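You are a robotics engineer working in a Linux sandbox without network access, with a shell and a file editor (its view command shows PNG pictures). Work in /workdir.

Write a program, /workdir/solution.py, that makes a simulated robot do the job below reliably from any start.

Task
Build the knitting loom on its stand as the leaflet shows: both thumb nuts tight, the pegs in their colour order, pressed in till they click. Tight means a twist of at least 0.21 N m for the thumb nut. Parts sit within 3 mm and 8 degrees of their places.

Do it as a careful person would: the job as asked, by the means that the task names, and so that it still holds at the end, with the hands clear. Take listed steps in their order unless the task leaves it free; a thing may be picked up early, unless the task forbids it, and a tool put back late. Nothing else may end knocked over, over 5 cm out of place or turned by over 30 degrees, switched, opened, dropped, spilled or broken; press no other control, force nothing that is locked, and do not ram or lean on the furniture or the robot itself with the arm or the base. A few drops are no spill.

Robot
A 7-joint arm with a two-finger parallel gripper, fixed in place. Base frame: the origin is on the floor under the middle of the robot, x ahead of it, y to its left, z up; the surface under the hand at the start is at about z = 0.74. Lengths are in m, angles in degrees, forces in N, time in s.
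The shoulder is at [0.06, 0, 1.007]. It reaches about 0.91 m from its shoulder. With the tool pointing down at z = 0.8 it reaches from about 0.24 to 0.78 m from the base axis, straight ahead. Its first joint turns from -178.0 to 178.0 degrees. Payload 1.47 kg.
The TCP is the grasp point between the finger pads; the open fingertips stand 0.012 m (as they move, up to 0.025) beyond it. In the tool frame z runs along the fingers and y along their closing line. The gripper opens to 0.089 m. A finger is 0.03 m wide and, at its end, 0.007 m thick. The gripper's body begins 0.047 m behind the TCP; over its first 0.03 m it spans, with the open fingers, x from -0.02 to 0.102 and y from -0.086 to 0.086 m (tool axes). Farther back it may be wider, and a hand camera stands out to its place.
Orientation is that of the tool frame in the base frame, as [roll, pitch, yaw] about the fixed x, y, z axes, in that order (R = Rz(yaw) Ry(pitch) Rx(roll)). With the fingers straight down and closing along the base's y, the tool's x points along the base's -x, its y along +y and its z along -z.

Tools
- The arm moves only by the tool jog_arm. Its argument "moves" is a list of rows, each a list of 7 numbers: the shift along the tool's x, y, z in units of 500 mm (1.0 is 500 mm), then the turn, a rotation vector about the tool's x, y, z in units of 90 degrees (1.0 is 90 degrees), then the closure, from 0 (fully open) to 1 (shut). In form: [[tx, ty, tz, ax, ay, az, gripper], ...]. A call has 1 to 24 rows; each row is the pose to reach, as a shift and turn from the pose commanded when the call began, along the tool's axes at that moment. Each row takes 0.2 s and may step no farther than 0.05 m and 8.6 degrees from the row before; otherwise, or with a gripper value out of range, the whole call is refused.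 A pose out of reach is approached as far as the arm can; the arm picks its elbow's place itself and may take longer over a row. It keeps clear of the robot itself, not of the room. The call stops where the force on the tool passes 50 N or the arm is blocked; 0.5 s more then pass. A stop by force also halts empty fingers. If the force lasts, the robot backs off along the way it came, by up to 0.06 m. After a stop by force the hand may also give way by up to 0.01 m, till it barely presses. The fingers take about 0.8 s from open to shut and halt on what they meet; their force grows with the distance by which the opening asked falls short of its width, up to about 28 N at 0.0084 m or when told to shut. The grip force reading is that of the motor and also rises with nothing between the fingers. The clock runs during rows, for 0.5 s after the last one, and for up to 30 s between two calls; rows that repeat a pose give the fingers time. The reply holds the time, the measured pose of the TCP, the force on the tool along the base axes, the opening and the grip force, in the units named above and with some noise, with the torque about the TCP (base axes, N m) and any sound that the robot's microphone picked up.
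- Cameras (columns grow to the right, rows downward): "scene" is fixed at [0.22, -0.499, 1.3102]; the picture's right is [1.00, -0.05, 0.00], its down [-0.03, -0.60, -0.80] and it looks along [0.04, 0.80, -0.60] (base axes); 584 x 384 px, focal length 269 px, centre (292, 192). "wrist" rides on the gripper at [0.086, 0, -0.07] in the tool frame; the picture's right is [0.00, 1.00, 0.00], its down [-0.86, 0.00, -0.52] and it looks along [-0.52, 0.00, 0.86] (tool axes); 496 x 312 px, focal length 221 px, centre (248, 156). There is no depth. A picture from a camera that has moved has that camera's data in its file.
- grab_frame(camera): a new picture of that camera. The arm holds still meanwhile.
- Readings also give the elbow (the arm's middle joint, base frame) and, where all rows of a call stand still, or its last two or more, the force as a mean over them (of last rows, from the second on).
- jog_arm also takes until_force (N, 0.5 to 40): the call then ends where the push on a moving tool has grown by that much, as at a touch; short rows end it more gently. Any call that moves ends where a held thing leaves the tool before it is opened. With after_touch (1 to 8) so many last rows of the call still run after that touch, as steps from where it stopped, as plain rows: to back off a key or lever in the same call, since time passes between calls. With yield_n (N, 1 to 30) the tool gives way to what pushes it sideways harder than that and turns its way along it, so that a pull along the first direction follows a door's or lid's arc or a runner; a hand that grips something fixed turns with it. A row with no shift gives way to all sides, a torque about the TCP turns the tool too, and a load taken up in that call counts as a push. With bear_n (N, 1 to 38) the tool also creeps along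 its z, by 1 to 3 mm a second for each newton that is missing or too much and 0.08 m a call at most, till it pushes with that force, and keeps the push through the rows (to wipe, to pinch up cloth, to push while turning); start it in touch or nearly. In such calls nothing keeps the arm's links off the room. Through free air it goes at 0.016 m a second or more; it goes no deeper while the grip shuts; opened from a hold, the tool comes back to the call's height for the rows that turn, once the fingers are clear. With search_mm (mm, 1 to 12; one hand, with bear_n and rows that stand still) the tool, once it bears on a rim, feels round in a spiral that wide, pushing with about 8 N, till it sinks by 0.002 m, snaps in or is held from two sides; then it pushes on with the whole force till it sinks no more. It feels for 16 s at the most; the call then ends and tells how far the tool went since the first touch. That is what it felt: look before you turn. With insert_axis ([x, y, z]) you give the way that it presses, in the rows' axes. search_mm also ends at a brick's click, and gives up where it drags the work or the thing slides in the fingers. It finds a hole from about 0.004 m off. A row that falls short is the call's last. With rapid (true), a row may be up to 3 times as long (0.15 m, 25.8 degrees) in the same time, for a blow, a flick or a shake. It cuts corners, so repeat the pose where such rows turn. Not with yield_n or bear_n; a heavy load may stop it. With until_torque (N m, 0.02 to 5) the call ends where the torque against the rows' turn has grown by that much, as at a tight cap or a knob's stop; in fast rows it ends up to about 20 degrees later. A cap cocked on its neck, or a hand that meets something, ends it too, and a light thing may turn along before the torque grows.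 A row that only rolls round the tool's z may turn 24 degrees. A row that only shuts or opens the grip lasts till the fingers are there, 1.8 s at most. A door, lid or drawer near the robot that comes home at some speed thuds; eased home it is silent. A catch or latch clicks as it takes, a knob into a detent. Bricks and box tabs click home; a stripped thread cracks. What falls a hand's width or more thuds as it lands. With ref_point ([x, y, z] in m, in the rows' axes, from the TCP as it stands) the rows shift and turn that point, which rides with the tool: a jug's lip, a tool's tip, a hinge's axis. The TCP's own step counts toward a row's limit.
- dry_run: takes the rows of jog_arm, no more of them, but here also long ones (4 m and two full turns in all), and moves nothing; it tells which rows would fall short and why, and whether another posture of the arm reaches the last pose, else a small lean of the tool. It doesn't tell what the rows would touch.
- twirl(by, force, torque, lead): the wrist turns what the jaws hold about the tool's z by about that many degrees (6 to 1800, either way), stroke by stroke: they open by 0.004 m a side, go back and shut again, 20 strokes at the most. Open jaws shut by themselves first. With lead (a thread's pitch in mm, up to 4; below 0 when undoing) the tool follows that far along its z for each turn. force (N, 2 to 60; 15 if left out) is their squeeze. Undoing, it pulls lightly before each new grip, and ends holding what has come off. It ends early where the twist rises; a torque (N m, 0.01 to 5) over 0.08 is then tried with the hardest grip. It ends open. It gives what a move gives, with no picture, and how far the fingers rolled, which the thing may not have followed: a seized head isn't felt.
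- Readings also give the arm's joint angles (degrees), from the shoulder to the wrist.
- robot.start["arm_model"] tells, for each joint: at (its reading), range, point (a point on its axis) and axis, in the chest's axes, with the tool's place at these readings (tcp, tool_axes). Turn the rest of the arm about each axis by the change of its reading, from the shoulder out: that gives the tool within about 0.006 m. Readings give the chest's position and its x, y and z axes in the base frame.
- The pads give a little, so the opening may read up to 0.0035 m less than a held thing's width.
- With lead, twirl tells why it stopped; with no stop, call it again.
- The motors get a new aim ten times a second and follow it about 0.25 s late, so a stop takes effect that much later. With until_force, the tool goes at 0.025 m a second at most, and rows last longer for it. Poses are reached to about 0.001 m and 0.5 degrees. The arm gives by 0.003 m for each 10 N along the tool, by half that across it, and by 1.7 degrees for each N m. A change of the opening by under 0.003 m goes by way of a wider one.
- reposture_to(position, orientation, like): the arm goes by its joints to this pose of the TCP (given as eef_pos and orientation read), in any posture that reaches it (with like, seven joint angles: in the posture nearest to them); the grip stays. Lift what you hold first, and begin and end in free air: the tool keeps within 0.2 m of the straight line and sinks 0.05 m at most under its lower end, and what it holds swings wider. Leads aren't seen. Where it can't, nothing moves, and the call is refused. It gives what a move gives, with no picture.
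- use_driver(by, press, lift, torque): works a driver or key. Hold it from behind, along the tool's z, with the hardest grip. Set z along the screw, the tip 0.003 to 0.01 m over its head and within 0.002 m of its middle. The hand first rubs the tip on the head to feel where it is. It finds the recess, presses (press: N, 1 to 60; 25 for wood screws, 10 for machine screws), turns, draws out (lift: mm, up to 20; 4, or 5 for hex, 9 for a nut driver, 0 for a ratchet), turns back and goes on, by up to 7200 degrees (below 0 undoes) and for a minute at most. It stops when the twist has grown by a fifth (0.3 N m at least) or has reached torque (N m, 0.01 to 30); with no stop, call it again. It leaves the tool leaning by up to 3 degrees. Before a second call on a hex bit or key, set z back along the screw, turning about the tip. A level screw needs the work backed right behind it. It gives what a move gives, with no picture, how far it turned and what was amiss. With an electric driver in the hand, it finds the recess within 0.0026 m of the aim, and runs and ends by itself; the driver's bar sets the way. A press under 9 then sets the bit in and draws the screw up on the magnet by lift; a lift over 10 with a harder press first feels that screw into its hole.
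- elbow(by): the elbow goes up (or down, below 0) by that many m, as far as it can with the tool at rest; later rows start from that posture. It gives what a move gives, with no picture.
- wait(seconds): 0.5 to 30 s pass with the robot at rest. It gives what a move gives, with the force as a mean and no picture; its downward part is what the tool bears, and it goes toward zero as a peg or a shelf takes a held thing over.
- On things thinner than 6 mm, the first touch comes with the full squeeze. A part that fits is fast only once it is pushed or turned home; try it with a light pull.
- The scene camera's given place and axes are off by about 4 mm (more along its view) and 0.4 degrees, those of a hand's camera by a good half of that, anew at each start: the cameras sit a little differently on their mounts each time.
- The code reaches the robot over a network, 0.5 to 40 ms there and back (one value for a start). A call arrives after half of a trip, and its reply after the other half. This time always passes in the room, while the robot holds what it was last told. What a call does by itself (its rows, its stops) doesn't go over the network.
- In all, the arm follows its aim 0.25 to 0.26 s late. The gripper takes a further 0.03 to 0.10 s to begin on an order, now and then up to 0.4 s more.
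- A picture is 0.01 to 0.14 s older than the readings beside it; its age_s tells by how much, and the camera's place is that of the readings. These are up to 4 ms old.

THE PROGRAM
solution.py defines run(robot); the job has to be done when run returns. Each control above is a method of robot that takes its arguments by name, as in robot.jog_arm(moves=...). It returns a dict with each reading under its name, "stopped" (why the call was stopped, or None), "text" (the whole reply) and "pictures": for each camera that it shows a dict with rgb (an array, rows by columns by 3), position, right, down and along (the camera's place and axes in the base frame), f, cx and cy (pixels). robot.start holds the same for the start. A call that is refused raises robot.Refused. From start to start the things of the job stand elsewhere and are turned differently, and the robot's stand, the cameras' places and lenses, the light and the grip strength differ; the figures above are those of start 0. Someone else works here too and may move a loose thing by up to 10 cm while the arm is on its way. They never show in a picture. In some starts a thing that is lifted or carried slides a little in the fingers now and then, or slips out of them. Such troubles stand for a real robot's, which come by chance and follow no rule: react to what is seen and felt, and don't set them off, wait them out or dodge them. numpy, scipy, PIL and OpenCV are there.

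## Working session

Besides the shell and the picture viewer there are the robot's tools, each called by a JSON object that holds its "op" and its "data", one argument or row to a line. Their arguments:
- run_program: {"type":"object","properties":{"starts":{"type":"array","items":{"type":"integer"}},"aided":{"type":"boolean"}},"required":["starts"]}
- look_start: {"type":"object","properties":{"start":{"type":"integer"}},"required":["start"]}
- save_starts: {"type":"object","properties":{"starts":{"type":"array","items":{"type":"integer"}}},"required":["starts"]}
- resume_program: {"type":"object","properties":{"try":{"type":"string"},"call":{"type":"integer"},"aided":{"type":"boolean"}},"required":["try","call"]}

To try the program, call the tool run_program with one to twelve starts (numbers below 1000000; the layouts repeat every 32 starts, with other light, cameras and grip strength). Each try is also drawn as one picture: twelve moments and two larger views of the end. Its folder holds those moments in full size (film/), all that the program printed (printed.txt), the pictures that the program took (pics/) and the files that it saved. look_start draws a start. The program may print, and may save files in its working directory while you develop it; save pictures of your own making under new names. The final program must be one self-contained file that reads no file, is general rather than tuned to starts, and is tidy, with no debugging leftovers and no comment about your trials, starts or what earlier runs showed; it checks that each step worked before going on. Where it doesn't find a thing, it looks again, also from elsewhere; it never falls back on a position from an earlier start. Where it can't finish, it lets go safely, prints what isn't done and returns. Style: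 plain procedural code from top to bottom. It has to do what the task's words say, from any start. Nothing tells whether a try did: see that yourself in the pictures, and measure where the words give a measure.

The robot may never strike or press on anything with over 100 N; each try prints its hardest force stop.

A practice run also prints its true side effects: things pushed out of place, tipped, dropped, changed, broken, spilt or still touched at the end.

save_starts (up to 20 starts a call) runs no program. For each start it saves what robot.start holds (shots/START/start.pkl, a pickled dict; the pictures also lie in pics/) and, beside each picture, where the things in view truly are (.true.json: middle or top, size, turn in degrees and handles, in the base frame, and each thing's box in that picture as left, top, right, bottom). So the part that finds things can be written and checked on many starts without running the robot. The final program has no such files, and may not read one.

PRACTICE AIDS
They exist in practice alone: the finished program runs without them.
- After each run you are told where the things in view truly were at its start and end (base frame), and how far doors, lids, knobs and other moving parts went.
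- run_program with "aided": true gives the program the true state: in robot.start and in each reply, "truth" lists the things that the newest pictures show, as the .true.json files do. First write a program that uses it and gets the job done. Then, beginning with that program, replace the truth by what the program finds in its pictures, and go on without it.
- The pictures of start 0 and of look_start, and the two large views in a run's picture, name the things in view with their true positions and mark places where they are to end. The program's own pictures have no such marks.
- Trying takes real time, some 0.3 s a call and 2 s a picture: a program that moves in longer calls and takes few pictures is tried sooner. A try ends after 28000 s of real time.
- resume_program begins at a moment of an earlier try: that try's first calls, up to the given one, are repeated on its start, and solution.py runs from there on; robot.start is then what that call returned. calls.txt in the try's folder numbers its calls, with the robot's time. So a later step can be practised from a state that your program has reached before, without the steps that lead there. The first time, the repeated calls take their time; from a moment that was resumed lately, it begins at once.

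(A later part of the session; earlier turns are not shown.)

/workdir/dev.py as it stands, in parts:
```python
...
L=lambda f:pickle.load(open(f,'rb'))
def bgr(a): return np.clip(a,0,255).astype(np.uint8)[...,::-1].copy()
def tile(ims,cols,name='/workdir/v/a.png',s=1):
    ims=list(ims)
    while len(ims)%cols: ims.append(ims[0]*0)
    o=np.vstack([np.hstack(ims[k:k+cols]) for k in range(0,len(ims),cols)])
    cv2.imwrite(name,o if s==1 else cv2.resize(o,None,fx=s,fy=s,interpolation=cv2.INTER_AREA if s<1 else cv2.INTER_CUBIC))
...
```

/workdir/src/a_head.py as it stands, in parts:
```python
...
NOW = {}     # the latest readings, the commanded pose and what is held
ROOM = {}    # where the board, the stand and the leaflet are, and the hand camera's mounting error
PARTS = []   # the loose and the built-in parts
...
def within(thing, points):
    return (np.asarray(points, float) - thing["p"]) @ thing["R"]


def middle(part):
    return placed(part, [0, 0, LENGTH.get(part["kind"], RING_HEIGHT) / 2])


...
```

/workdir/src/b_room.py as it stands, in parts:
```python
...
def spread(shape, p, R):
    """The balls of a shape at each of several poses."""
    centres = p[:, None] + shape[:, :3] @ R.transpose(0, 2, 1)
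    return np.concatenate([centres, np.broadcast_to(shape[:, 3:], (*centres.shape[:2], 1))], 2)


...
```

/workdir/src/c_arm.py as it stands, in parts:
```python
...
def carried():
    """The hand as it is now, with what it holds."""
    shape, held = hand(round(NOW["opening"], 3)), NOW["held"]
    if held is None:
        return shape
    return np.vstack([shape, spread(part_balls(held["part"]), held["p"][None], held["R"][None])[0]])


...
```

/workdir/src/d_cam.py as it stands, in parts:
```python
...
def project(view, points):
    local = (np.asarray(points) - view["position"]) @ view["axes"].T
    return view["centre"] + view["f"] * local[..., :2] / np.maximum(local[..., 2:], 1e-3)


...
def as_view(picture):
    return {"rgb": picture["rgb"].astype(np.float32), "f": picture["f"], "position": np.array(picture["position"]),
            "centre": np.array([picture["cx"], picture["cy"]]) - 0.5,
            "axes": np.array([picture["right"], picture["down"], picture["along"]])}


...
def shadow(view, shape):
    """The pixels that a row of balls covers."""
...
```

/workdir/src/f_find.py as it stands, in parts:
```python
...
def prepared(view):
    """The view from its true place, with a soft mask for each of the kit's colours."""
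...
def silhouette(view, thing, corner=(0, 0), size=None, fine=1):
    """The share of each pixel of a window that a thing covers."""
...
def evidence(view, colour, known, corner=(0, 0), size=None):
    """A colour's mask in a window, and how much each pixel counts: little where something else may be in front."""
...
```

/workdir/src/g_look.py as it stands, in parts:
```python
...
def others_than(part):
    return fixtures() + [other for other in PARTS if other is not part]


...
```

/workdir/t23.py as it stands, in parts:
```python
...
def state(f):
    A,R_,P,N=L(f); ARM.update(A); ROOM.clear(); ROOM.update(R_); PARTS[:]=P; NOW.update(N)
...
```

```bash
cd /workdir && cat src/i_do.py; cat mk.py lg.sh t23.py t24.py dev.py
```

```text
# ---------------------------------------------------------------- handling

def swing(a, b):
    """The least turn that takes direction a to b."""
    return turn(unit(np.cross(a, b)), angle(a, b))


def confirm(robot, part):
    """Checks in a new picture that a part is still in its place, and refines that place."""
    view = take_picture(robot)
    review([view])
    if part["kind"] == "ring":
        fitted, count = fit_holes(part, [view], np.array([0.003, 0.003, 0.0003, 0.003, 0.003, 0.03]))
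        there = count >= 3 and agreement(fitted, windows(fitted, [view], others_than(part)))[0] > 0.7
    else:
        seen = windows(part, [view], others_than(part))
        fitted = fit_outline(part, seen, [0.001, 0.001, 1e-5, 1e-4, 1e-4, 0.03], (2.5, 1.2, 0.7, 0.7))
        match, shown = agreement(fitted, seen)
        log("confirm", desc(part), (middle(fitted) - middle(part)) * 1000, angle(fitted["R"][:, 2], part["R"][:, 2]), match, shown) #dev
        there, fitted = (match > 0.5, fitted) if shown > 0.3 else (True, part)
    shift = middle(fitted) - middle(part)
    if not there or np.linalg.norm(shift) > 0.003 or angle(fitted["R"][:, 2], part["R"][:, 2]) > 8:
        forget(part)
    if not all_known() and len(PARTS) < NOW["known"]:
        raise Trouble("a part is no longer where it was")
    if not part.get("entry"):
        part["p"] = part["p"] + shift / 2


def in_hand():
    """The held part's pose in the base frame."""
    held = NOW["held"]
    return dict(held["part"], p=NOW["p"] + NOW["R"] @ held["p"], R=NOW["R"] @ held["R"])


def check_grip():
    held = NOW["held"]
    if not held["width"] - 0.0045 < NOW["opening"] < held["span"] + 0.002:
        raise Trouble(f"the {held['part']['kind']} isn't in the grip")


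def take(robot, part, stance):
    """Grips a part and lifts it."""
    hold, way = stance["hold"], stance["way"]
    set_opening(robot, stance["opening"])
    approach(robot, stance)
    planned = middle(part)
    confirm(robot, part)
    p = stance["p"] + middle(part) - planned
    if stance["opening"] - hold["span"] < WIDE_GAP - 0.001:
        servo(robot, p + way)
    if not move(robot, NOW["aim"] + p + 0.003 * unit(way) - stance["p"] - way, until_force=6):
        st("blocked") #dev
        move(robot, p + way, stance["R"])
        ROOM["failed"].append((stance["p"], stance["R"]))
        lose(part, f"the fingers were stopped on the way to a {part['kind']}")
    move(robot, NOW["aim"] - 0.003 * unit(way), step=0.001, until_force=6)
    servo(robot, p)
    st("at", p) #dev
    set_opening(robot, 0.0)
    st("shut", p) #dev
    tool = {"p": NOW["p"], "R": NOW["R"]}
    centre, R = within(tool, middle(part)), hold["R"]
    if part["kind"] != "ring":
        axis = part["R"][:, 2] @ tool["R"]
        axis = axis * np.sign(axis @ R[:, 2])
        R = R if hold["span"] == LENGTH[part["kind"]] else swing(R[:, 2], axis * [1, 0, 1]) @ R
    centre[1] = middle(dict(hold, kind=part["kind"]))[1]
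    NOW["held"] = dict(hold, part=part, R=R, p=centre - middle({"kind": part["kind"], "p": 0, "R": R}))
    check_grip()
    move(robot, NOW["aim"] + way, step=0.02)
    check_grip()


def see_held(view, floor=None):
    """Corrects the held part's pose from a picture; floor is the height of what it stands on, if it does."""
    held, tool = NOW["held"], {"p": NOW["p"], "R": NOW["R"]}
    part = dict(held["part"], p=held["p"], R=held["R"])
    view = dict(view, position=within(tool, view["position"]), axes=view["axes"] @ tool["R"], open=np.ones_like(view["open"]))
    if part["kind"] == "ring":
        fitted, count = fit_holes(part, [view], np.array([0.003, 0.001, 0.003, 0.02, 0.05, 0.03]))
        good = count >= 4
    else:
        behind = [dict(other, p=within(tool, other["p"]), R=tool["R"].T @ other["R"]) for other in others_than(held["part"])]
        level = {"p": within(tool, np.r_[NOW["p"][:2], floor or 0]), "R": tool["R"].T}
        floors = [solid(level, [0, 0, -0.1], [0.3, 0.3, 0.1])] if floor else []
        seen = windows(part, [view], behind)
        fitted = fit_outline(part, seen, [0.0005, 0.0003, 0.0005, 0.01, 0.01, 0.01], (2.5, 2.5, 1.2, 0.7, 0.7), floors)
        count = agreement(part, seen)[0], *agreement(fitted, seen)
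        good = count[1] > 0.6 and count[2] > 0.4
    log("held", count, (fitted["p"] - part["p"]) * 1000, angle(fitted["R"][:, 2], part["R"][:, 2])) #dev
    if good and (part["kind"] == "ring" or floor):
        held.update(p=fitted["p"], R=fitted["R"])


def pose_for(goal, R):
    """The tool's pose, with axes near R, that puts the held part at a goal."""
    held = NOW["held"]
    if goal["kind"] == "ring":
        R = max(symmetries(goal) @ held["R"].T, key=lambda axes: np.trace(axes.T @ R))
    else:
        R = swing(R @ held["R"][:, 2], goal["R"][:, 2] * np.sign(goal["R"][:, 2] @ R @ held["R"][:, 2])) @ R
    return middle(goal) - R @ middle(dict(held, kind=goal["kind"])), R


def hover_over(robot, goal):
    """Carries the held part over a goal and looks at both. Gives the stance and the goal as it is now."""
    for attempt in range(3):
        stance = leaving(goal, [NOW["held"]], obstacles(NOW["held"]["part"]))[0]
        if "hold" not in stance:
            raise Trouble(f"the {goal['kind']} can't be put there in this grip")
        approach(robot, stance)
        view = take_picture(robot)
        check_grip()
        see_held(view)
        if not goal["built"]:
            return stance, goal
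        stand, match, shown = fit_stand([view], 0.001)
        off = np.linalg.norm(placed(stand, within(ROOM["stand"], goal["p"])) - goal["p"])
        log("hover stand", off * 1000, match, shown) #dev
        if attempt > 0 or shown < 0.1 or (match > 0.8 and off < 0.003):
            if goal["kind"] == "peg":
                track_ring([view], 0.001)
            return stance, loom_places(goal["kind"], goal["colour"])[goal["number"]]
        locate_loom(robot)
        goal = loom_places(goal["kind"], goal["colour"])[goal["number"]]


def above(goal):
    """How far the held part is over its seat."""
    return middle(in_hand())[2] - middle(goal)[2]


def enter(robot, goal, axes):
    """Lowers the held part onto its rod or into its hole, feeling and looking for the way if it stands on the rim.

    Tells whether it went in at once and came to bear there."""
    entry, pressed = goal["entry"], goal["built"] and goal["kind"] == "peg"
    enough = entry - (0.003 if pressed else 0.0045)
    for _ in range(5):
        p, R = pose_for(goal, axes)
        p, smooth = p + (entry + 0.003) * UP, False
        if move(robot, p, R, until_force=5):
            servo(robot, p)
            st("over", p) #dev
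            bears = not move(robot, NOW["aim"] - 0.011 * UP, step=0.001, until_force=6 if pressed else 4)
            smooth = bears and above(goal) < enough
            st("down", p, entry - above(goal)) #dev
            for limit in (np.inf, entry - 0.001):
                if enough < above(goal) < limit:
                    feel_down(robot)
                    st("feel", p, entry - above(goal)) #dev
        check_grip()
        if above(goal) < enough:
            return smooth
        see_held(take_picture(robot), goal["p"][2] + entry)
        move(robot, NOW["aim"] + 0.007 * UP)
    raise Trouble(f"the {goal['kind']} doesn't go in")


def lower(robot, goal, rest):
    """Lets the held part down till it bears, which it should do that far over its seat."""
    for _ in range(6):
        if above(goal) - rest > 0.006:
            move(robot, NOW["aim"] - (above(goal) - rest - 0.004) * UP, until_force=6)
        free = move(robot, NOW["aim"] - np.clip(above(goal) - rest + 0.003, 0.002, 0.01) * UP, step=0.001, until_force=4)
        st("lower", pose_for(goal, NOW["R"])[0], above(goal) - rest) #dev
        check_grip()
        if above(goal) - rest < (0.001 if free else 0.007):
            return
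        if not free and not goal["entry"]:
            break
        if not free:
            feel_down(robot)
            st("feel", pose_for(goal, NOW["R"])[0], above(goal) - rest) #dev
    raise Trouble(f"the {goal['kind']} sticks on its way down")


def push_on(robot):
    """Pushes a little farther if the hand doesn't yet bear firmly on a peg."""
    force = NOW["reply"]["ft_force"][2]
    if force < 11:
        move(robot, NOW["aim"] - 0.003 * UP, step=0.001, until_force=15 - force)
        st("more") #dev


def ease_off(robot):
    force = NOW["reply"]["ft_force"][2]
    if force > 5:
        move(robot, NOW["aim"] + 0.0002 * force * UP)


def insert_peg(robot, goal, stance):
    """Presses the held peg into its hole. Where that is in doubt, it must withstand a light pull."""
    NOW["clicked"] = False
    smooth = enter(robot, goal, stance["R"])
    if not stance.get("cramped"):
        move(robot, NOW["aim"] - (above(goal) + 0.007) * UP, step=0.001, until_force=15)
        st("press", None, above(goal)) #dev
        push_on(robot)
    ease_off(robot)
    if not (NOW["clicked"] or smooth) and move(robot, NOW["aim"] + 0.012 * UP, step=0.001, until_force=4):
        raise Trouble("the peg doesn't take hold in its hole")


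def put(robot, goal):
    """Brings the held part to a goal, lets go of it there and lifts the hand."""
    part = NOW["held"]["part"]
    stance, goal = hover_over(robot, goal)
    top, pressed = NOW["aim"][2], goal["built"] and goal["kind"] == "peg"
    try:
        if pressed:
            insert_peg(robot, goal, stance)
        else:
            if goal["entry"]:
                enter(robot, goal, stance["R"])
            else:
                p, R = pose_for(goal, stance["R"])
                move(robot, p + 0.005 * UP, R, until_force=5)
            lower(robot, goal, THREAD_LENGTH if goal["built"] and goal["kind"] == "nut" else 0)
            ease_off(robot)
        part.update({key: goal[key] for key in ("p", "R", "built", "entry")}, fast=pressed and NOW["clicked"], turned=0)
        set_opening(robot, stance["opening"])
        st("open") #dev
        NOW["held"] = None
        if goal["built"]:
            ROOM["failed"] = []
    finally:
        move(robot, np.r_[NOW["aim"][:2], top], step=0.03)
    if not goal["entry"]:
        forget(part)
        search(robot, middle(goal))


def push(robot, shove):
    """Shoves a part along, and finds it again."""
    part = shove["part"]
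    set_opening(robot, PUSH_OPENING)
    approach(robot, shove)
    confirm(robot, part)
    move(robot, shove["p"] + 0.018 * UP, until_force=5)
    servo(robot, shove["p"] + 0.018 * UP)
    if move(robot, NOW["aim"] - 0.018 * UP, step=0.003, until_force=5):
        servo(robot, shove["p"])
        st("plough", shove["p"]) #dev
        move(robot, NOW["aim"] + shove["shift"], step=0.004, until_force=7)
        st("pushed", shove["p"] + shove["shift"]) #dev
        move(robot, NOW["aim"] - 0.003 * unit(shove["shift"]))
    gone = np.linalg.norm((NOW["p"] - shove["p"])[:2])
    move(robot, NOW["aim"] + shove["way"])
    ROOM["failed"].append((shove["p"], shove["R"]))
    forget(part)
    search(robot, middle(part) + gone * unit(shove["shift"]))
    if gone < 0.005:
        raise Trouble(f"a {part['kind']} can't be pushed")


def come_over(robot, part, options, opening):
    """Brings the fingers over a built-in part and checks that it is there. Gives the tool's place for a hold."""
    locate_loom(robot)
    stance = min(stances(dict(part, rise=0.02), options, obstacles(part), NARROW_GAP),
                 key=lambda stance: stance["cost"] + abs(stance.get("hold", {}).get("lean", 0)))
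    if "hold" not in stance:
        raise Trouble(f"the {part['kind']} on the loom is out of reach")
    set_opening(robot, opening)
    approach(robot, stance)
    match, shown = agreement(part, windows(part, [take_picture(robot)], others_than(part)))
    log("come over", stance["hold"]["lean"], match, shown) #dev
    if match < 0.4 and shown > 0.3:
        lose(part, f"a {part['kind']} isn't where it was put")
    return stance["p"]


def press_home(robot, peg):
    """Presses on the head of a peg that stands in its hole, with a fingertip, till it clicks."""
    tip, lift = np.array([0, 0.0035, reach_of_tips(0)]), 0.009
    leaned = [(lean, turn([0, 1, 0], 180 + lean)) for lean in (0, 12, -12, 22, -22)]
    options = [{"p": tip - (LENGTH["peg"] + lift) * R[:, 2], "R": R, "width": 0, "span": 0, "lean": lean} for lean, R in leaned]
    p, NOW["clicked"] = come_over(robot, peg, options, 0.0), False
    if move(robot, p, until_force=6):
        servo(robot, p)
    left = lift
    for _ in range(4):
        limit = max(30 - NOW["reply"]["ft_force"][2], 5)
        free = move(robot, NOW["aim"] - (max(left, 0) + 0.005) * UP, step=0.001, until_force=limit)
        st("thumb", p - lift * UP) #dev
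        left = NOW["p"][2] - p[2] + lift
        peg["fast"] = NOW["clicked"] or (not free and abs(left + 0.001) < 0.0013)  # It may have clicked before.
        if peg["fast"] or left < -0.003:
            break
    if NOW["clicked"]:
        push_on(robot)
    move(robot, NOW["aim"] + 0.04 * UP)
    if not peg["fast"]:
        peg["built"] = False
        raise Trouble("the peg doesn't click in")


def tighten(robot, nut):
    """Runs a nut down its thread until the twist is there."""
    seat, hold = loom_places("nut", "yellow")[0]["p"][2], holds("nut")[0]
    nut["p"] = np.r_[nut["p"][:2], seat + max(THREAD_LENGTH - nut["turned"] / 360000 * THREAD_PITCH, 0)]
    p = come_over(robot, nut, [hold], hold["span"] + LEAVE_GAP)
    if move(robot, p, until_force=6):
        servo(robot, p)
        for _ in range(4):
            reply = note(robot.twirl(by=900, lead=THREAD_PITCH, torque=NUT_TORQUE, force=30))
            st("twirl", p) #dev
            NOW["grip"] = 1 - NOW["opening"] / FULL_OPENING
            nut["turned"] += abs(float(reply["fingers rolled"]))
            if "rose to the torque" in reply["text"] and nut["turned"] > 1400:
                nut.update(fast=True, p=np.r_[nut["p"][:2], seat])
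                break
    move(robot, NOW["aim"] + 0.025 * UP - 0.001 * outward(nut["p"]))
    if not nut["fast"]:
        raise Trouble("the nut doesn't come tight")


def set_down(robot):
    """Lowers what the hand holds straight down till it bears, lets go and lifts the hand. Gives the place."""
    where, top = middle(in_hand()), max(NOW["aim"][2], ROOM["board"]["p"][2] + 0.1)
    if NOW["opening"] > 0.004:
        move(robot, NOW["aim"] - (where[2] - ROOM["board"]["p"][2]) * UP, until_force=4)
    set_opening(robot, NOW["held"]["span"] + LEAVE_GAP)
    forget(NOW["held"]["part"])
    NOW["held"] = None
    move(robot, np.r_[NOW["aim"][:2], top])
    return np.r_[where[:2], floor_under(where[None])[0] + 0.01]


def empty_hand(robot):
    """Puts down whatever the hand still holds, and looks for it if it is lost."""
    if NOW["held"] and NOW["opening"] > 0.004:
        move(robot, NOW["aim"] + 0.03 * UP)
        for goal in rack_places(NOW["held"]["part"]) + rest_places(NOW["held"]["part"]):
            try:
                check_grip()
                return put(robot, goal)
            except Trouble:
                if NOW["held"] is None:
                    return
    if NOW["held"]:
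        search(robot, set_down(robot))


# mk.py [state.pkl] [exp.py] [NAME=value ...] : builds the dev solution.py
import sys,glob,base64,ast,re
s=''.join(open(f).read() for f in sorted(glob.glob('/workdir/src/*.py')))
for a in sys.argv[1:]:
    if a.endswith('.pkl'): s+='STATE=%r\nCALL0=%d\n'%(base64.b64encode(open(a,'rb').read()).decode(),int(a[-8:-4]))
    elif a.endswith(".py"): t=open(a).read(); s+=t+("\nEXPERIMENT=experiment\n" if "def experiment(robot): pass" not in t else "")
    else: s+=a+'\n'
ast.parse(s); open('/workdir/solution.py','w').write(s)
# lg.sh folder : compact log
sed -e 's/the force on the tool changed by as much as was asked.*//' -e 's/stopped in row/row/' -e 's/ \+/ /g' -e 's/, /,/g' -e 's/ M \[[^]]*\]//' $1/log.txt | cut -c1-${2:-170}
from dev import *
def state(f):
    A,R_,P,N=L(f); ARM.update(A); ROOM.clear(); ROOM.update(R_); PARTS[:]=P; NOW.update(N)
if __name__=='__main__':
    state('runs/023_start64/s0388.pkl'); m=plan_step('peg','pink'); NOW['opening']=m['take']['opening']
    print(NOW['q']); 
    for q in route(m['take']['q']): print(q.round(0),forward(q[None])[0],forward(q[None])[1][0][:,2])
    state('runs/023_start64/s0361.pkl'); m=plan_step('peg','pink'); NOW['opening']=.014; NOW['q']=m['take']['q']; NOW['held']=dict(m['take']['hold'],part=m['part'])
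    s=stances(m['goal'],[NOW['held']],obstacles(m['part']),LEAVE_GAP)[0]
    print(NOW['q']); 
    for q in route(s['q']): print(q.round(0),forward(q[None])[0],forward(q[None])[1][0][:,2])
    print(ARM['limits'].T)
# t24.py folder scale cols a.. : tiles pictures
from dev import *
f=sys.argv[1]; ims=[]
for a in sys.argv[4:]:
    im=bgr(L(f'{f}/a{int(a):02d}.pkl')['c']['rgb']); cv2.putText(im,a,(4,16),0,.6,(0,0,255),2); ims.append(im)
tile(ims,int(sys.argv[3]),s=float(sys.argv[2]))
import sys,pickle,glob,time,json
import numpy as np, cv2
np.set_printoptions(suppress=True,linewidth=200,precision=4)
for f in sorted(glob.glob('/workdir/src/[a-y]_*.py')): exec(compile(open(f).read(),f,'exec'))
L=lambda f:pickle.load(open(f,'rb'))
def bgr(a): return np.clip(a,0,255).astype(np.uint8)[...,::-1].copy()
def tile(ims,cols,name='/workdir/v/a.png',s=1):
    ims=list(ims)
    while len(ims)%cols: ims.append(ims[0]*0)
    o=np.vstack([np.hstack(ims[k:k+cols]) for k in range(0,len(ims),cols)])
    cv2.imwrite(name,o if s==1 else cv2.resize(o,None,fx=s,fy=s,interpolation=cv2.INTER_AREA if s<1 else cv2.INTER_CUBIC))
def load(folder):
    st=L(folder+'/start.pkl'); learn_arm(st); sc=as_view(st['pictures']['scene']); s=find_stand_roughly(sc); PARTS.clear()
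    ROOM.clear(); ROOM.update({'stand':s,'board':{'p':placed(s,[0,-0.05,-STAND_TOP]),'R':s['R']},'scene camera':sc['position'],'mount':np.zeros(6)}); ROOM['page']=page_at(-0.012,0.183,0,0.02)
    NOW.update(held=None); views=[]; T={}
    for f in sorted(glob.glob(folder+'/a*.pkl')):
        d=L(f); NOW.update(d['now']); v=as_view(d['c']); v['open']=1-shadow(v,spread(carried(),NOW['p'][None],NOW['R'][None])[0]).astype(np.float32); views.append(v)
        for t in d['truth'] or []:
            T[t['name'],tuple(np.round(t['centre'],3))]=t
    out=[]
    for t in T.values():
        if not any(o['name']==t['name'] and np.linalg.norm(np.subtract(o['centre'],t['centre']))<.005 for o in out): out.append(t)
    return views,out
SETS=sorted(glob.glob('/workdir/runs/016_start*'))
CLEAN=sorted(glob.glob('/workdir/runs/017_start*'))
def ready(f):
    V,T=load(f); r=calibrate(V); return [remounted(v,ROOM['mount']) for v in V],T,r
def tpose(t):
    n=t['name']; kind='peg' if 'peg' in n else 'nut' if 'nut' in n else 'sleeve' if 'sleeve' in n else 'ring' if 'ring' in n else None
    return kind,(n.split()[0] if kind=='peg' else 'yellow' if kind=='nut' else 'wood')
def compare(T,verbose=False):
    out=[];E=[]
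    for t in T:
        kind,col=tpose(t)
        if kind is None: continue
        c=[p for p in PARTS if p['kind']==kind and p['colour']==col]
        p=min(c,key=lambda p:np.linalg.norm(middle(p)-t['centre']),default=None)
        if p is None or np.linalg.norm(middle(p)-t['centre'])>.01: out.append(f'MISS {col} {kind} {t["centre"]} {t["tilt"]}'); continue
        e=(middle(p)-t['centre'])*1000; tl=angle(p['R'][:,2],UP); dt=tl-t['tilt']
        if kind=='sleeve': dt=min(tl,180-tl)-min(t['tilt'],180-t['tilt'])
        E.append([*e,dt])
        if verbose or np.abs(e).max()>2.6 or abs(dt)>4: out.append(f'{col} {kind} e{e.round(1)} tilt {tl:.0f}/{t["tilt"]}'+(f' yaw {(bearing(p["R"][:,0])-t["yaw"]+90)%180-90:.1f}' if kind=='ring' else ''))
    return out,np.array(E)
def full(f):
    V,T=load(f); calibrate(V); balance_white(V); return [prepared(v) for v in V],T
def overlay(v,things,s=2):
    im=cv2.resize(bgr(v['rgb']),None,fx=s,fy=s,interpolation=cv2.INTER_CUBIC); v2=dict(v,f=v['f']*s,centre=(v['centre']+.5)*s-.5)
    for t in things:
        m=(silhouette(v2,t,(0,0),im.shape[1::-1])>.5).astype(np.uint8)
        cv2.drawContours(im,cv2.findContours(cv2.dilate(m,np.ones((3,3))),cv2.RETR_LIST,cv2.CHAIN_APPROX_NONE)[0],-1,(0,255,0),1)
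    return im
def crops(V,P,things,colour,n=4,half=.03,px=200):
    vs=[v for v in V if shows(v,np.array([P]))[0]]; vs.sort(key=lambda v:np.linalg.norm(v['position']-P)); out=[]
    for v in vs[:n]:
        k=px/(2*half*v['f']/((P-v['position'])@v['axes'][2])); c=project(v,P)
        M=np.array([[k,0,px/2-k*c[0]],[0,k,px/2-k*c[1]]]); w=lambda x:cv2.warpAffine(x,M,(px,px),flags=cv2.INTER_CUBIC)
        im=bgr(w(v['rgb'])); m=bgr(np.dstack([w(v['masks'][colour])*255]*3)); v2=dict(v,f=v['f']*k,centre=M@[*v['centre'],1])
        for t in things:
            s=(silhouette(v2,t,(0,0),(px,px))>.5).astype(np.uint8)
            cv2.drawContours(m,cv2.findContours(s,cv2.RETR_LIST,cv2.CHAIN_APPROX_NONE)[0],-1,(0,0,255),1)
        out+=[im,m]
    return out+[np.zeros((px,px,3),np.uint8)]*(2*n-len(out))
def cached(f):
    import os; g=f+'/found.pkl'; V,T=full(f)
    if os.path.exists(g): PARTS[:]=L(g)
    else: find_ring(V,.021); find_parts(V); pickle.dump(PARTS,open(g,'wb'))
    return V,T
```

```bash
cd /workdir && sh lg.sh runs/036_start214 150 | awk '{split($2,a,"c"); if (a[2]>=540) print}' | head -120
```

```text
1163s c543 a80 confirm ypeg(-0.220,-0.029,0.016 t85 az-166) [-0.06 0.01 0. ] 0.23 0.91 0.94
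1170s c549 a80 at [-0.8 0.1 0.6] F [0.1,-0.8,-0.2] w 24.1
1171s c550 a80 shut [-0.6 0.4 0.6] F [-0.3,0.5,0.0] w 13.5
1176s c554 a80 refused [ 63. 45. -3. 54. -26. 112. 81.] [ 31. 59. 2. 23. 3. 111. 17.]
1185s c558 a80 jogged [-1.3 -0.4 -0.4] F [0.1,-1.3,-0.9] w 13.5
1185s c558 a80 [ 28. 55. 12. 32. -4. 107. 20.]
1187s c561 a81 held (0.88 0.90 0.82) [ 0.48 0.72 -0.73] 0.85
1187s c561 a81 hover stand 1.07 0.96 0.60
1187s c561 a81 ring 1 [-0.2 -0.1 0.01] 0.00
1190s c563 a81 over [-0.1 0.1 0. ] F [-1.3,0.3,0.1] w 13.5
1193s c564 a81 down [ 0.3 -0.1 -6.9] d=3.9 F [-0.3,1.0,4.3] w 13.5
1197s c566 a81 TROUBLE the peg doesn't take hold in its hole
1202s c571 a82 held (0.86 0.87 0.82) [ 0.24 0.22 -0.6 ] 0.63
1206s c573 a82 over [ 0.3 -0.2 0.3] F [0.3,0.1,-0.6] w 13.5
1209s c574 a82 down [ -0.2 -0.1 -10.3] d=7.2 F [0.3,-0.2,0.4] w 13.5
1210s c575 a82 lower [-0.1 -0.1 0.2] d=0.3 F [-0.3,0.1,1.3] w 13.5 row 6: 
1212s c576 a82 open F [-0.7,0.6,-1.0] w 21.8
1212s c577 a82 MOVE ypeg(0.182,-0.075,0.035 t0 az0) lean 0 w 14 open 24 -> ypeg(-0.011,-0.005,0.109 t0 az-31) built 80 real 1877
1216s c581 a83 confirm ypeg(0.182,-0.075,0.035 t0 az0) [-1.02 -0.55 0. ] 0.00 0.95 0.90
1224s c587 a83 at [-0.6 -0.6 0.5] F [-0.1,1.1,1.4] w 23.6
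1225s c588 a83 shut [-0.6 -0.6 0.5] F [-0.3,0.0,-0.3] w 13.6
1230s c593 a84 held (0.90 0.91 0.82) [ 0.05 -0.27 -0.13] 0.47
1230s c593 a84 hover stand 1.93 0.99 0.38
1230s c593 a84 ring 2 [ 0.81 0.17 -0.04] -0.00
1235s c597 a84 over [-0.1 -0.3 0.1] F [0.2,0.0,-0.9] w 13.6
1238s c598 a84 down [ 0. 0.2 -7.4] d=4.4 F [0.6,0.1,0.1] w 13.6 row 12: 
1242s c599 a84 press d=-0.5 F [-3.0,-2.2,12.1] w 13.6 heard: snap
1244s c601 a84 open F [0.0,-0.2,0.4] w 22.5
1245s c602 a84 MOVE ypeg(0.159,0.100,0.016 t87 az95) lean 90 w 47 open 57 -> ypeg(-0.220,-0.030,0.016 t90 az-166) rest 418 real 1930
1258s c607 a85 confirm ypeg(0.159,0.100,0.016 t87 az95) [-0.34 -0.51 0. ] 0.21 0.92 0.91
1266s c613 a85 at [-0.6 -0. -0.9] F [0.8,-0.2,0.0] w 57.5
1267s c614 a85 shut [-0.3 -0. -0.4] F [0.9,0.1,-0.7] w 47.1
1274s c620 a86 held (0.89 0.91 0.79) [ 0.66 -0.31 -0.58] 0.96
1279s c622 a86 lower [-0.4 0.3 -0.2] d=-0.2 F [-0.2,0.2,1.0] w 47.1 row 8: 
1280s c623 a86 open F [0.2,-0.2,-0.7] w 54.8
1316s c646 a92 search 0 6 17
1356s c654 a94 search 0 2 17
1356s c654 a94 TROUBLE there is no way to grip a yellow peg
1356s c654 a94 PUSH ypeg(-0.136,0.040,0.017 t92 az-95) [ 3.02 36.88 0. ] 45 real 2168
1382s c659 a95 confirm ypeg(-0.136,0.040,0.017 t92 az-95) [-0.01 -0.4 -0. ] 1.34 0.84 0.95
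1388s c664 a95 plough [-0.5 -0.2 0.1] F [-0.6,0.1,-0.5] w 8.1
1390s c665 a95 pushed [-16.2 -11.9 0.2] F [0.2,0.1,0.4] w 8.1 row 7: 
1403s c676 a97 search 0 2 17
1403s c676 a97 PUSH ypeg(-0.135,0.053,0.016 t91 az-96) [ 3.49 33.82 0. ] 45 real 2237
1428s c681 a98 confirm ypeg(-0.135,0.053,0.016 t91 az-96) [ 0.7 -0.52 -0. ] 1.57 0.82 0.96
1435s c687 a98 plough [-0.2 0. 0.2] F [0.1,-0.3,0.1] w 8.1
1436s c688 a98 pushed [-16.9 -13.7 1.5] F [0.2,1.1,-0.3] w 8.1 row 5: 
1450s c699 a100 search 0 2 17
1488s c707 a102 search 0 2 17
1488s c707 a102 TROUBLE there is no way to grip a yellow peg
1488s c707 a102 PUSH ypeg(-0.134,0.061,0.017 t90 az-95) [ 2.71 30.88 0. ] 45 real 2422
1512s c711 a103 confirm ypeg(-0.134,0.061,0.017 t90 az-95) [-1.49 -1.77 -0. ] 0.19 0.83 0.95
1519s c716 a103 plough [-0. 0.2 -0.3] F [-0.4,0.6,0.6] w 7.9
1520s c717 a103 pushed [-11.1 -9.6 -0.5] F [-1.1,0.1,-0.5] w 7.9 row 6: 
1539s c730 a105 search 0 2 17
1539s c730 a105 PUSH ypeg(-0.134,0.076,0.020 t85 az-95) [ 1.26 13.94 0. ] 45 real 2504
1575s c735 a106 confirm ypeg(-0.134,0.076,0.020 t85 az-95) [-5.59 -5.18 -0. ] 1.34 0.82 0.94
1575s c735 a106 TROUBLE a part is no longer where it was
1589s c745 a108 search 0 2 17
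1630s c754 a110 search 0 2 17
1630s c754 a110 TROUBLE there is no way to grip a yellow peg
1630s c754 a110 PUSH ypeg(-0.134,0.076,0.017 t90 az-93) [ 0.84 14.48 0. ] 45 real 2691
1667s c759 a111 confirm ypeg(-0.134,0.076,0.017 t90 az-93) [-1.1 -1.44 -0. ] 0.93 0.83 0.94
1673s c764 a111 plough [-0.1 -0.4 -0. ] F [0.5,-0.2,-0.3] w 8.0
1674s c765 a111 pushed [-0.4 -0.4 0.9] F [-2.4,-1.2,3.7] w 8.0
1688s c775 a113 search 0 2 17
1688s c775 a113 PUSH ypeg(-0.134,0.083,0.018 t86 az-96) [ 1.48 13.92 0. ] 45 real 2779
1728s c780 a114 confirm ypeg(-0.134,0.083,0.018 t86 az-96) [-2.77 -3.14 -0. ] 1.98 0.79 0.94
1728s c780 a114 TROUBLE a part is no longer where it was
1741s c790 a116 search 0 2 17
1741s c790 a116 PUSH ypeg(-0.134,0.083,0.018 t85 az-96) [ 1.52 13.92 0. ] 45 real 2851
1781s c795 a117 confirm ypeg(-0.134,0.083,0.018 t85 az-96) [-3.05 -3.42 -0. ] 0.99 0.80 0.95
1781s c795 a117 TROUBLE a part is no longer where it was
1793s c803 a119 search 0 2 17
1793s c803 a119 PUSH ypeg(-0.134,0.083,0.018 t85 az-96) [ 1.57 13.91 0. ] 45 real 2932
1832s c808 a120 confirm ypeg(-0.134,0.083,0.018 t85 az-96) [-3.49 -3.47 -0. ] 1.61 0.83 0.96
1832s c808 a120 TROUBLE a part is no longer where it was
1844s c816 a122 search 0 2 17
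1844s c816 a122 PUSH ypeg(-0.134,0.083,0.018 t84 az-97) [ 1.61 13.91 0. ] 45 real 3005
1884s c821 a123 confirm ypeg(-0.134,0.083,0.018 t84 az-97) [-3.27 -3.54 -0. ] 1.10 0.81 0.96
1884s c821 a123 TROUBLE a part is no longer where it was
1895s c829 a125 search 0 2 17
1895s c829 a125 PUSH ypeg(-0.134,0.083,0.018 t86 az-96) [ 1.55 13.91 0. ] 45 real 3089
1935s c834 a126 confirm ypeg(-0.134,0.083,0.018 t86 az-96) [-2.77 -3.18 -0. ] 1.85 0.79 0.95
1935s c834 a126 TROUBLE a part is no longer where it was
1948s c844 a128 search 0 2 17
1948s c844 a128 PUSH ypeg(-0.134,0.083,0.018 t85 az-96) [ 1.56 13.91 0. ] 45 real 3175
1988s c849 a129 confirm ypeg(-0.134,0.083,0.018 t85 az-96) [-3.57 -3.79 -0. ] 0.88 0.82 0.96
1988s c849 a129 TROUBLE a part is no longer where it was
```

```bash
cd /workdir && sh lg.sh runs/036_start195 150 | grep -E "TROUBLE|MOVE|PUSH|search|gone" | tail -50; ls runs/036_start195/s*.pkl | tail -15
```

```text
100s c64 a19 MOVE wsleeve(0.231,-0.173,0.028 t0 az-16) lean 0 w 20 open 30 -> wsleeve(0.107,0.051,0.054 t0 az-63) built 70 real 284
138s c93 a23 MOVE wsleeve(-0.131,-0.054,0.037 t0 az82) lean 0 w 20 open 30 -> wsleeve(-0.104,0.050,0.054 t0 az-56) built 70 real 333
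174s c121 a27 MOVE wring(-0.288,-0.000,0.016 t0 az161) lean 0 w 31 open 46 -> wring(0.001,0.051,0.089 t0 az-52) built 71 real 380
219s c155 a31 MOVE ynut(0.074,-0.109,0.016 t0 az23) lean 0 w 28 open 38 -> ynut(0.106,0.052,0.103 t0 az-49) built 74 real 440
429s c203 a38 MOVE ynut(0.039,-0.177,0.007 t0 az43) lean 0 w 28 open 38 -> ynut(-0.104,0.050,0.103 t0 az-43) built 75 real 737
651s c249 a45 MOVE ppeg(0.337,-0.034,0.024 t0 az-63) lean 0 w 14 open 24 -> ppeg(-0.043,0.032,0.110 t0 az-36) built 62 real 1060
688s c276 a47 MOVE ppeg(0.362,-0.083,0.024 t0 az79) lean 0 w 14 open 24 -> ppeg(0.026,-0.005,0.110 t0 az-36) built 60 real 1123
721s c301 a49 MOVE ppeg(0.300,-0.105,0.015 t91 az23) lean -60 w 14 open 24 -> ppeg(-0.006,0.100,0.109 t0 az-36) built 169 real 1187
761s c324 a51 MOVE ppeg(0.199,-0.094,0.016 t85 az-178) lean 90 w 47 open 57 -> ppeg(-0.200,-0.070,0.016 t90 az-157) rest 347 real 1258
804s c350 a55 search 0 2 17
804s c350 a55 MOVE ppeg(-0.201,-0.070,0.016 t85 az-157) lean -45 w 14 open 24 -> ppeg(0.063,0.063,0.109 t0 az-36) built 125 real 1312
841s c377 a57 MOVE tpeg(0.132,-0.165,0.024 t0 az-13) lean 0 w 14 open 24 -> tpeg(-0.028,0.008,0.109 t0 az-36) built 65 real 1376
871s c397 a59 MOVE tpeg(0.349,-0.131,0.024 t0 az-1) lean 0 w 14 open 24 -> tpeg(0.048,0.087,0.109 t0 az-36) built 64 real 1417
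906s c423 a61 MOVE tpeg(0.182,0.037,0.035 t0 az0) lean 0 w 14 open 24 -> tpeg(0.050,0.009,0.110 t0 az-36) built 70 real 1466
941s c450 a63 MOVE tpeg(0.314,0.054,0.015 t83 az179) lean 70 w 14 open 24 -> tpeg(-0.030,0.086,0.110 t0 az-36) built 178 real 1524
979s c472 a65 MOVE ypeg(0.024,-0.061,0.016 t85 az-151) lean -45 w 14 open 24 -> ypeg(-0.004,-0.006,0.109 t0 az-36) built 156 real 1584
1022s c498 a67 MOVE ypeg(0.122,-0.054,0.016 t88 az-147) lean 60 w 14 open 24 -> ypeg(0.063,0.035,0.110 t0 az-36) built 166 real 1647
1065s c527 a69 MOVE ypeg(0.294,-0.169,0.006 t87 az-178) lean 30 w 14 open 24 -> ypeg(-0.043,0.061,0.109 t0 az-36) built 167 real 1724
1105s c549 a71 MOVE ypeg(0.194,0.129,0.015 t90 az77) lean -110 w 11 open 24 -> ypeg(-0.200,-0.070,0.016 t90 az113) rest 350 real 1789
1129s c562 a72 TROUBLE the peg isn't in the grip
1162s c584 a76 search 0 4 17
1202s c592 a78 search 0 2 17
1202s c592 a78 TROUBLE there is no way to grip a yellow peg
1241s c600 a80 search 0 2 17
1241s c600 a80 TROUBLE there is no way to grip a yellow peg
1281s c608 a82 search 0 2 17
1281s c608 a82 TROUBLE there is no way to grip a yellow peg
1321s c616 a84 search 0 2 17
1321s c616 a84 TROUBLE there is no way to grip a yellow peg
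1360s c624 a86 search 0 2 17
1360s c624 a86 TROUBLE there is no way to grip a yellow peg
1401s c633 a88 search 0 2 17
1401s c633 a88 TROUBLE there is no way to grip a yellow peg
1441s c641 a90 search 0 2 17
1441s c641 a90 TROUBLE there is no way to grip a yellow peg
1482s c649 a92 search 0 2 17
1482s c649 a92 TROUBLE there is no way to grip a yellow peg
1521s c657 a94 search 0 2 17
1521s c657 a94 TROUBLE there is no way to grip a yellow peg
1560s c665 a96 search 0 2 17
1560s c665 a96 TROUBLE there is no way to grip a yellow peg
runs/036_start195/s0498.pkl
runs/036_start195/s0527.pkl
runs/036_start195/s0549.pkl
runs/036_start195/s0562.pkl
runs/036_start195/s0592.pkl
runs/036_start195/s0600.pkl
runs/036_start195/s0608.pkl
runs/036_start195/s0616.pkl
runs/036_start195/s0624.pkl
runs/036_start195/s0633.pkl
runs/036_start195/s0641.pkl
runs/036_start195/s0649.pkl
runs/036_start195/s0657.pkl
runs/036_start195/s0665.pkl
runs/036_start195/start.pkl
```

```bash
cd /workdir && python3 t24.py runs/036_start214 0.8 3 86 87 88 93 94 107 && cp v/a.png v/b.png && python3 t24.py runs/036_start195 0.8 3 71 72 75 76 77 78
```

```text
(no output)
```

View /workdir/v/b.png

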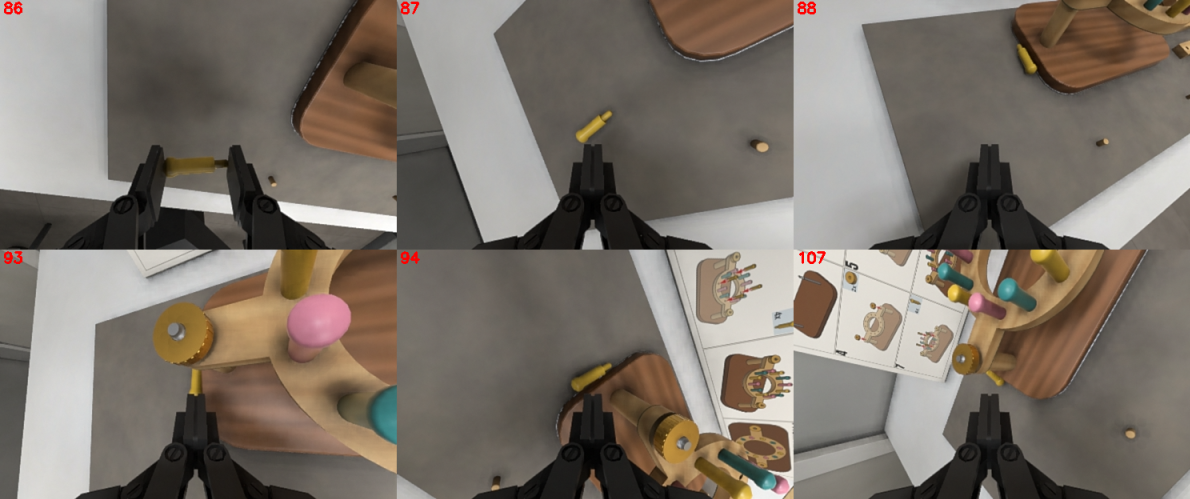

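View /workdir/v/a.png

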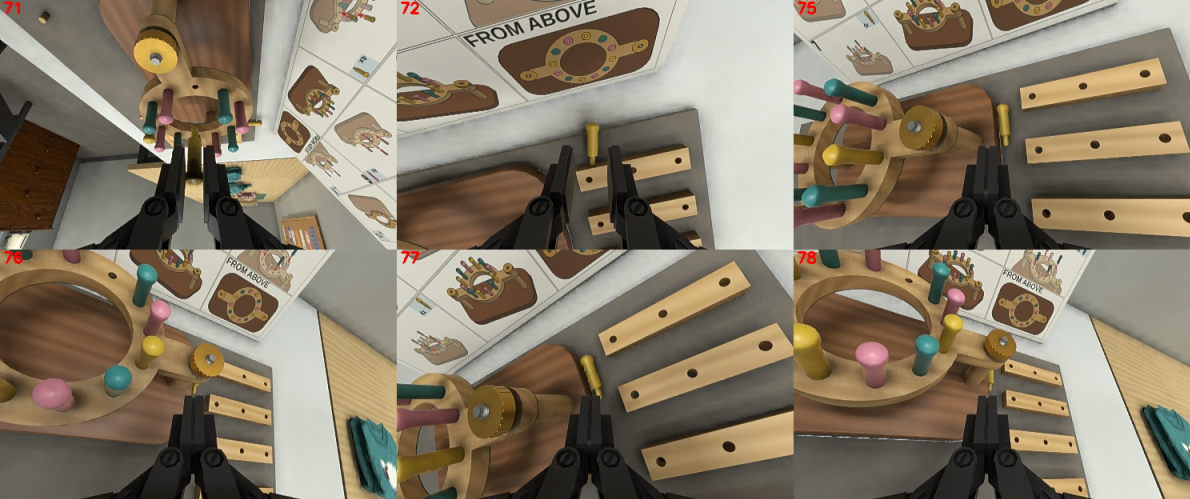

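```bash
cd /workdir && cat t28.py; cat > t37.py <<'EOF'
from t23 import *
import sys
f='runs/036_start214'
def view_of(n):
    d=L(f'{f}/a{n:02d}.pkl'); ROOM.clear(); ROOM.update(d['room']); NOW.update(d['now']); PARTS[:]=d['parts']
    v=as_view(d['c']); v['open']=1-shadow(v,spread(carried(),NOW['p'][None],NOW['R'][None])[0]).astype(np.float32)
    return prepared(v),d
state(f+'/s0790.pkl')
V=[view_of(n) for n in (115,116,117)]
peg=[p for p in PARTS if not p['built']][0]
for t in V[2][1]['truth']:
    if 'yellow' in t['name']: print(t['name'],within(ROOM['board'],t['centre']),t['tilt'])
print(within(ROOM['board'],middle(peg)), within(ROOM['board'],ROOM['stand']['p']))
ims=[]
for v,d in V:
    v=dict(v); P=middle(peg); px=300; half=.04
    k=px/(2*half*v['f']/((P-v['position'])@v['axes'][2])); c=project(v,P)
    M=np.array([[k,0,px/2-k*c[0]],[0,k,px/2-k*c[1]]]); w=lambda x:cv2.warpAffine(x,M,(px,px),flags=cv2.INTER_CUBIC)
    m,wt=evidence(v,'yellow',others_than(peg))
    im=bgr(w(v['rgb'])); mm=bgr(np.dstack([w(m)*255,w(wt)*255,w(m)*0])); v2=dict(v,f=v['f']*k,centre=M@[*v['centre'],1])
    s=(silhouette(v2,peg,(0,0),(px,px))>.5).astype(np.uint8)
    cv2.drawContours(mm,cv2.findContours(s,cv2.RETR_LIST,cv2.CHAIN_APPROX_NONE)[0],-1,(0,0,255),1)
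    ims+=[im,mm]
tile(ims[0::2]+ims[1::2],3)
EOF
OMP_NUM_THREADS=1 python3 t37.py
```

```text
from dev import *
import re
def view_of(f):
    d=L(f); ROOM.clear(); ROOM.update(d['room']); PARTS[:]=d['parts']; NOW.update(d['now'])
    v=as_view(d['c']); v['tool']={'p':NOW['p'],'R':NOW['R']}; v['open']=1-shadow(v,spread(carried(),NOW['p'][None],NOW['R'][None])[0]).astype(np.float32); return prepared(v)
if __name__=='__main__':
  for f in sorted(glob.glob('runs/027_start*')):
    learn_arm(L(f+'/start.pkl')); n=0
    for a in re.findall(r' a(\d+) stand ',open(f+'/log.txt').read()):
        a=int(a); V=[view_of(f'{f}/a{k:02d}.pkl') for k in (a-1,a)]
        B=[p for p in PARTS if p['built'] and p['kind'] in('sleeve','ring')]
        if len(B)<2 or n>1: continue
        n+=1; out=[]
        for p in B:
            m=agreement(p,windows(p,V,others_than(p))); w=[]
            for d in turn(UP,[0,90,180,270])[:,:,0]*(.014 if p['kind']=='sleeve' else .018):
                q=dict(p,p=p['p']+d); w.append(agreement(q,windows(q,V,others_than(p)))[0])
            out.append(f"{p['kind']} {m[0]:.2f}/{m[1]:.2f} off<{max(w):.2f}")
        print(f[-3:],a,' | '.join(out))Traceback (most recent call last):
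  File "/workdir/t37.py", line 8, in <module>
    state(f+'/s0790.pkl')
    ~~~~~^^^^^^^^^^^^^^^^
  File "/workdir/t23.py", line 3, in state
    A,R_,P,N=L(f); ARM.update(A); ROOM.clear(); ROOM.update(R_); PARTS[:]=P; NOW.update(N)
             ~^^^
  File "/workdir/dev.py", line 5, in <lambda>
    L=lambda f:pickle.load(open(f,'rb'))
                           ~~~~^^^^^^^^
FileNotFoundError: [Errno 2] No such file or directory: 'runs/036_start214/s0790.pkl'
```

View /workdir/v/a.png

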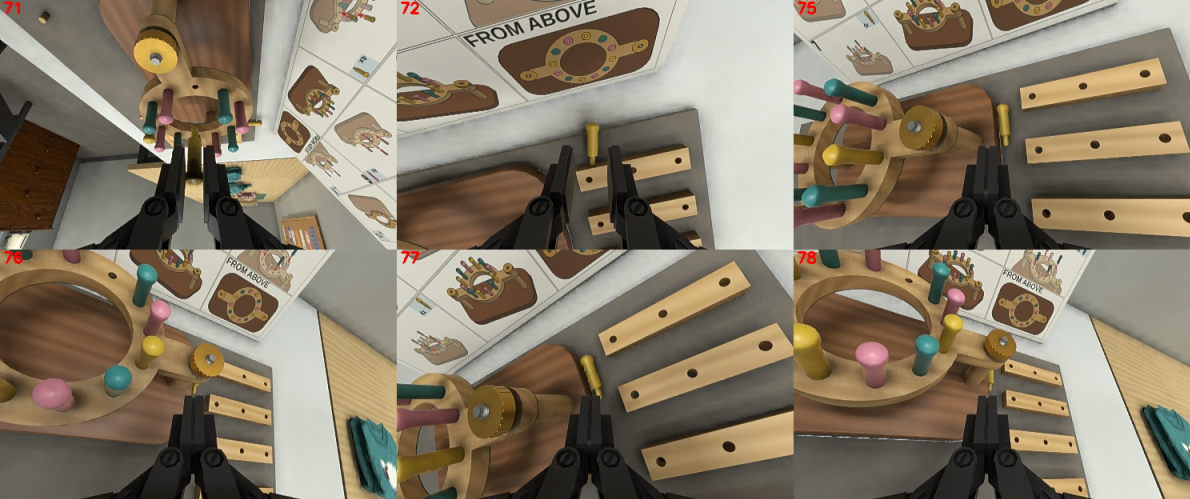

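```bash
cd /workdir && ls runs/036_start214/s07*.pkl; sed -i 's/s0790/s0795/' t37.py; OMP_NUM_THREADS=1 python3 t37.py
```

```text
runs/036_start214/s0707.pkl
runs/036_start214/s0730.pkl
runs/036_start214/s0735.pkl
runs/036_start214/s0754.pkl
runs/036_start214/s0775.pkl
runs/036_start214/s0780.pkl
runs/036_start214/s0795.pkl
yellow loom peg [-0.0497  0.0639  0.1093] 2
yellow loom peg [-0.1332  0.0837  0.0153] 87
[-0.1339  0.0832  0.0181] [0.0024 0.0491 0.0268]
```

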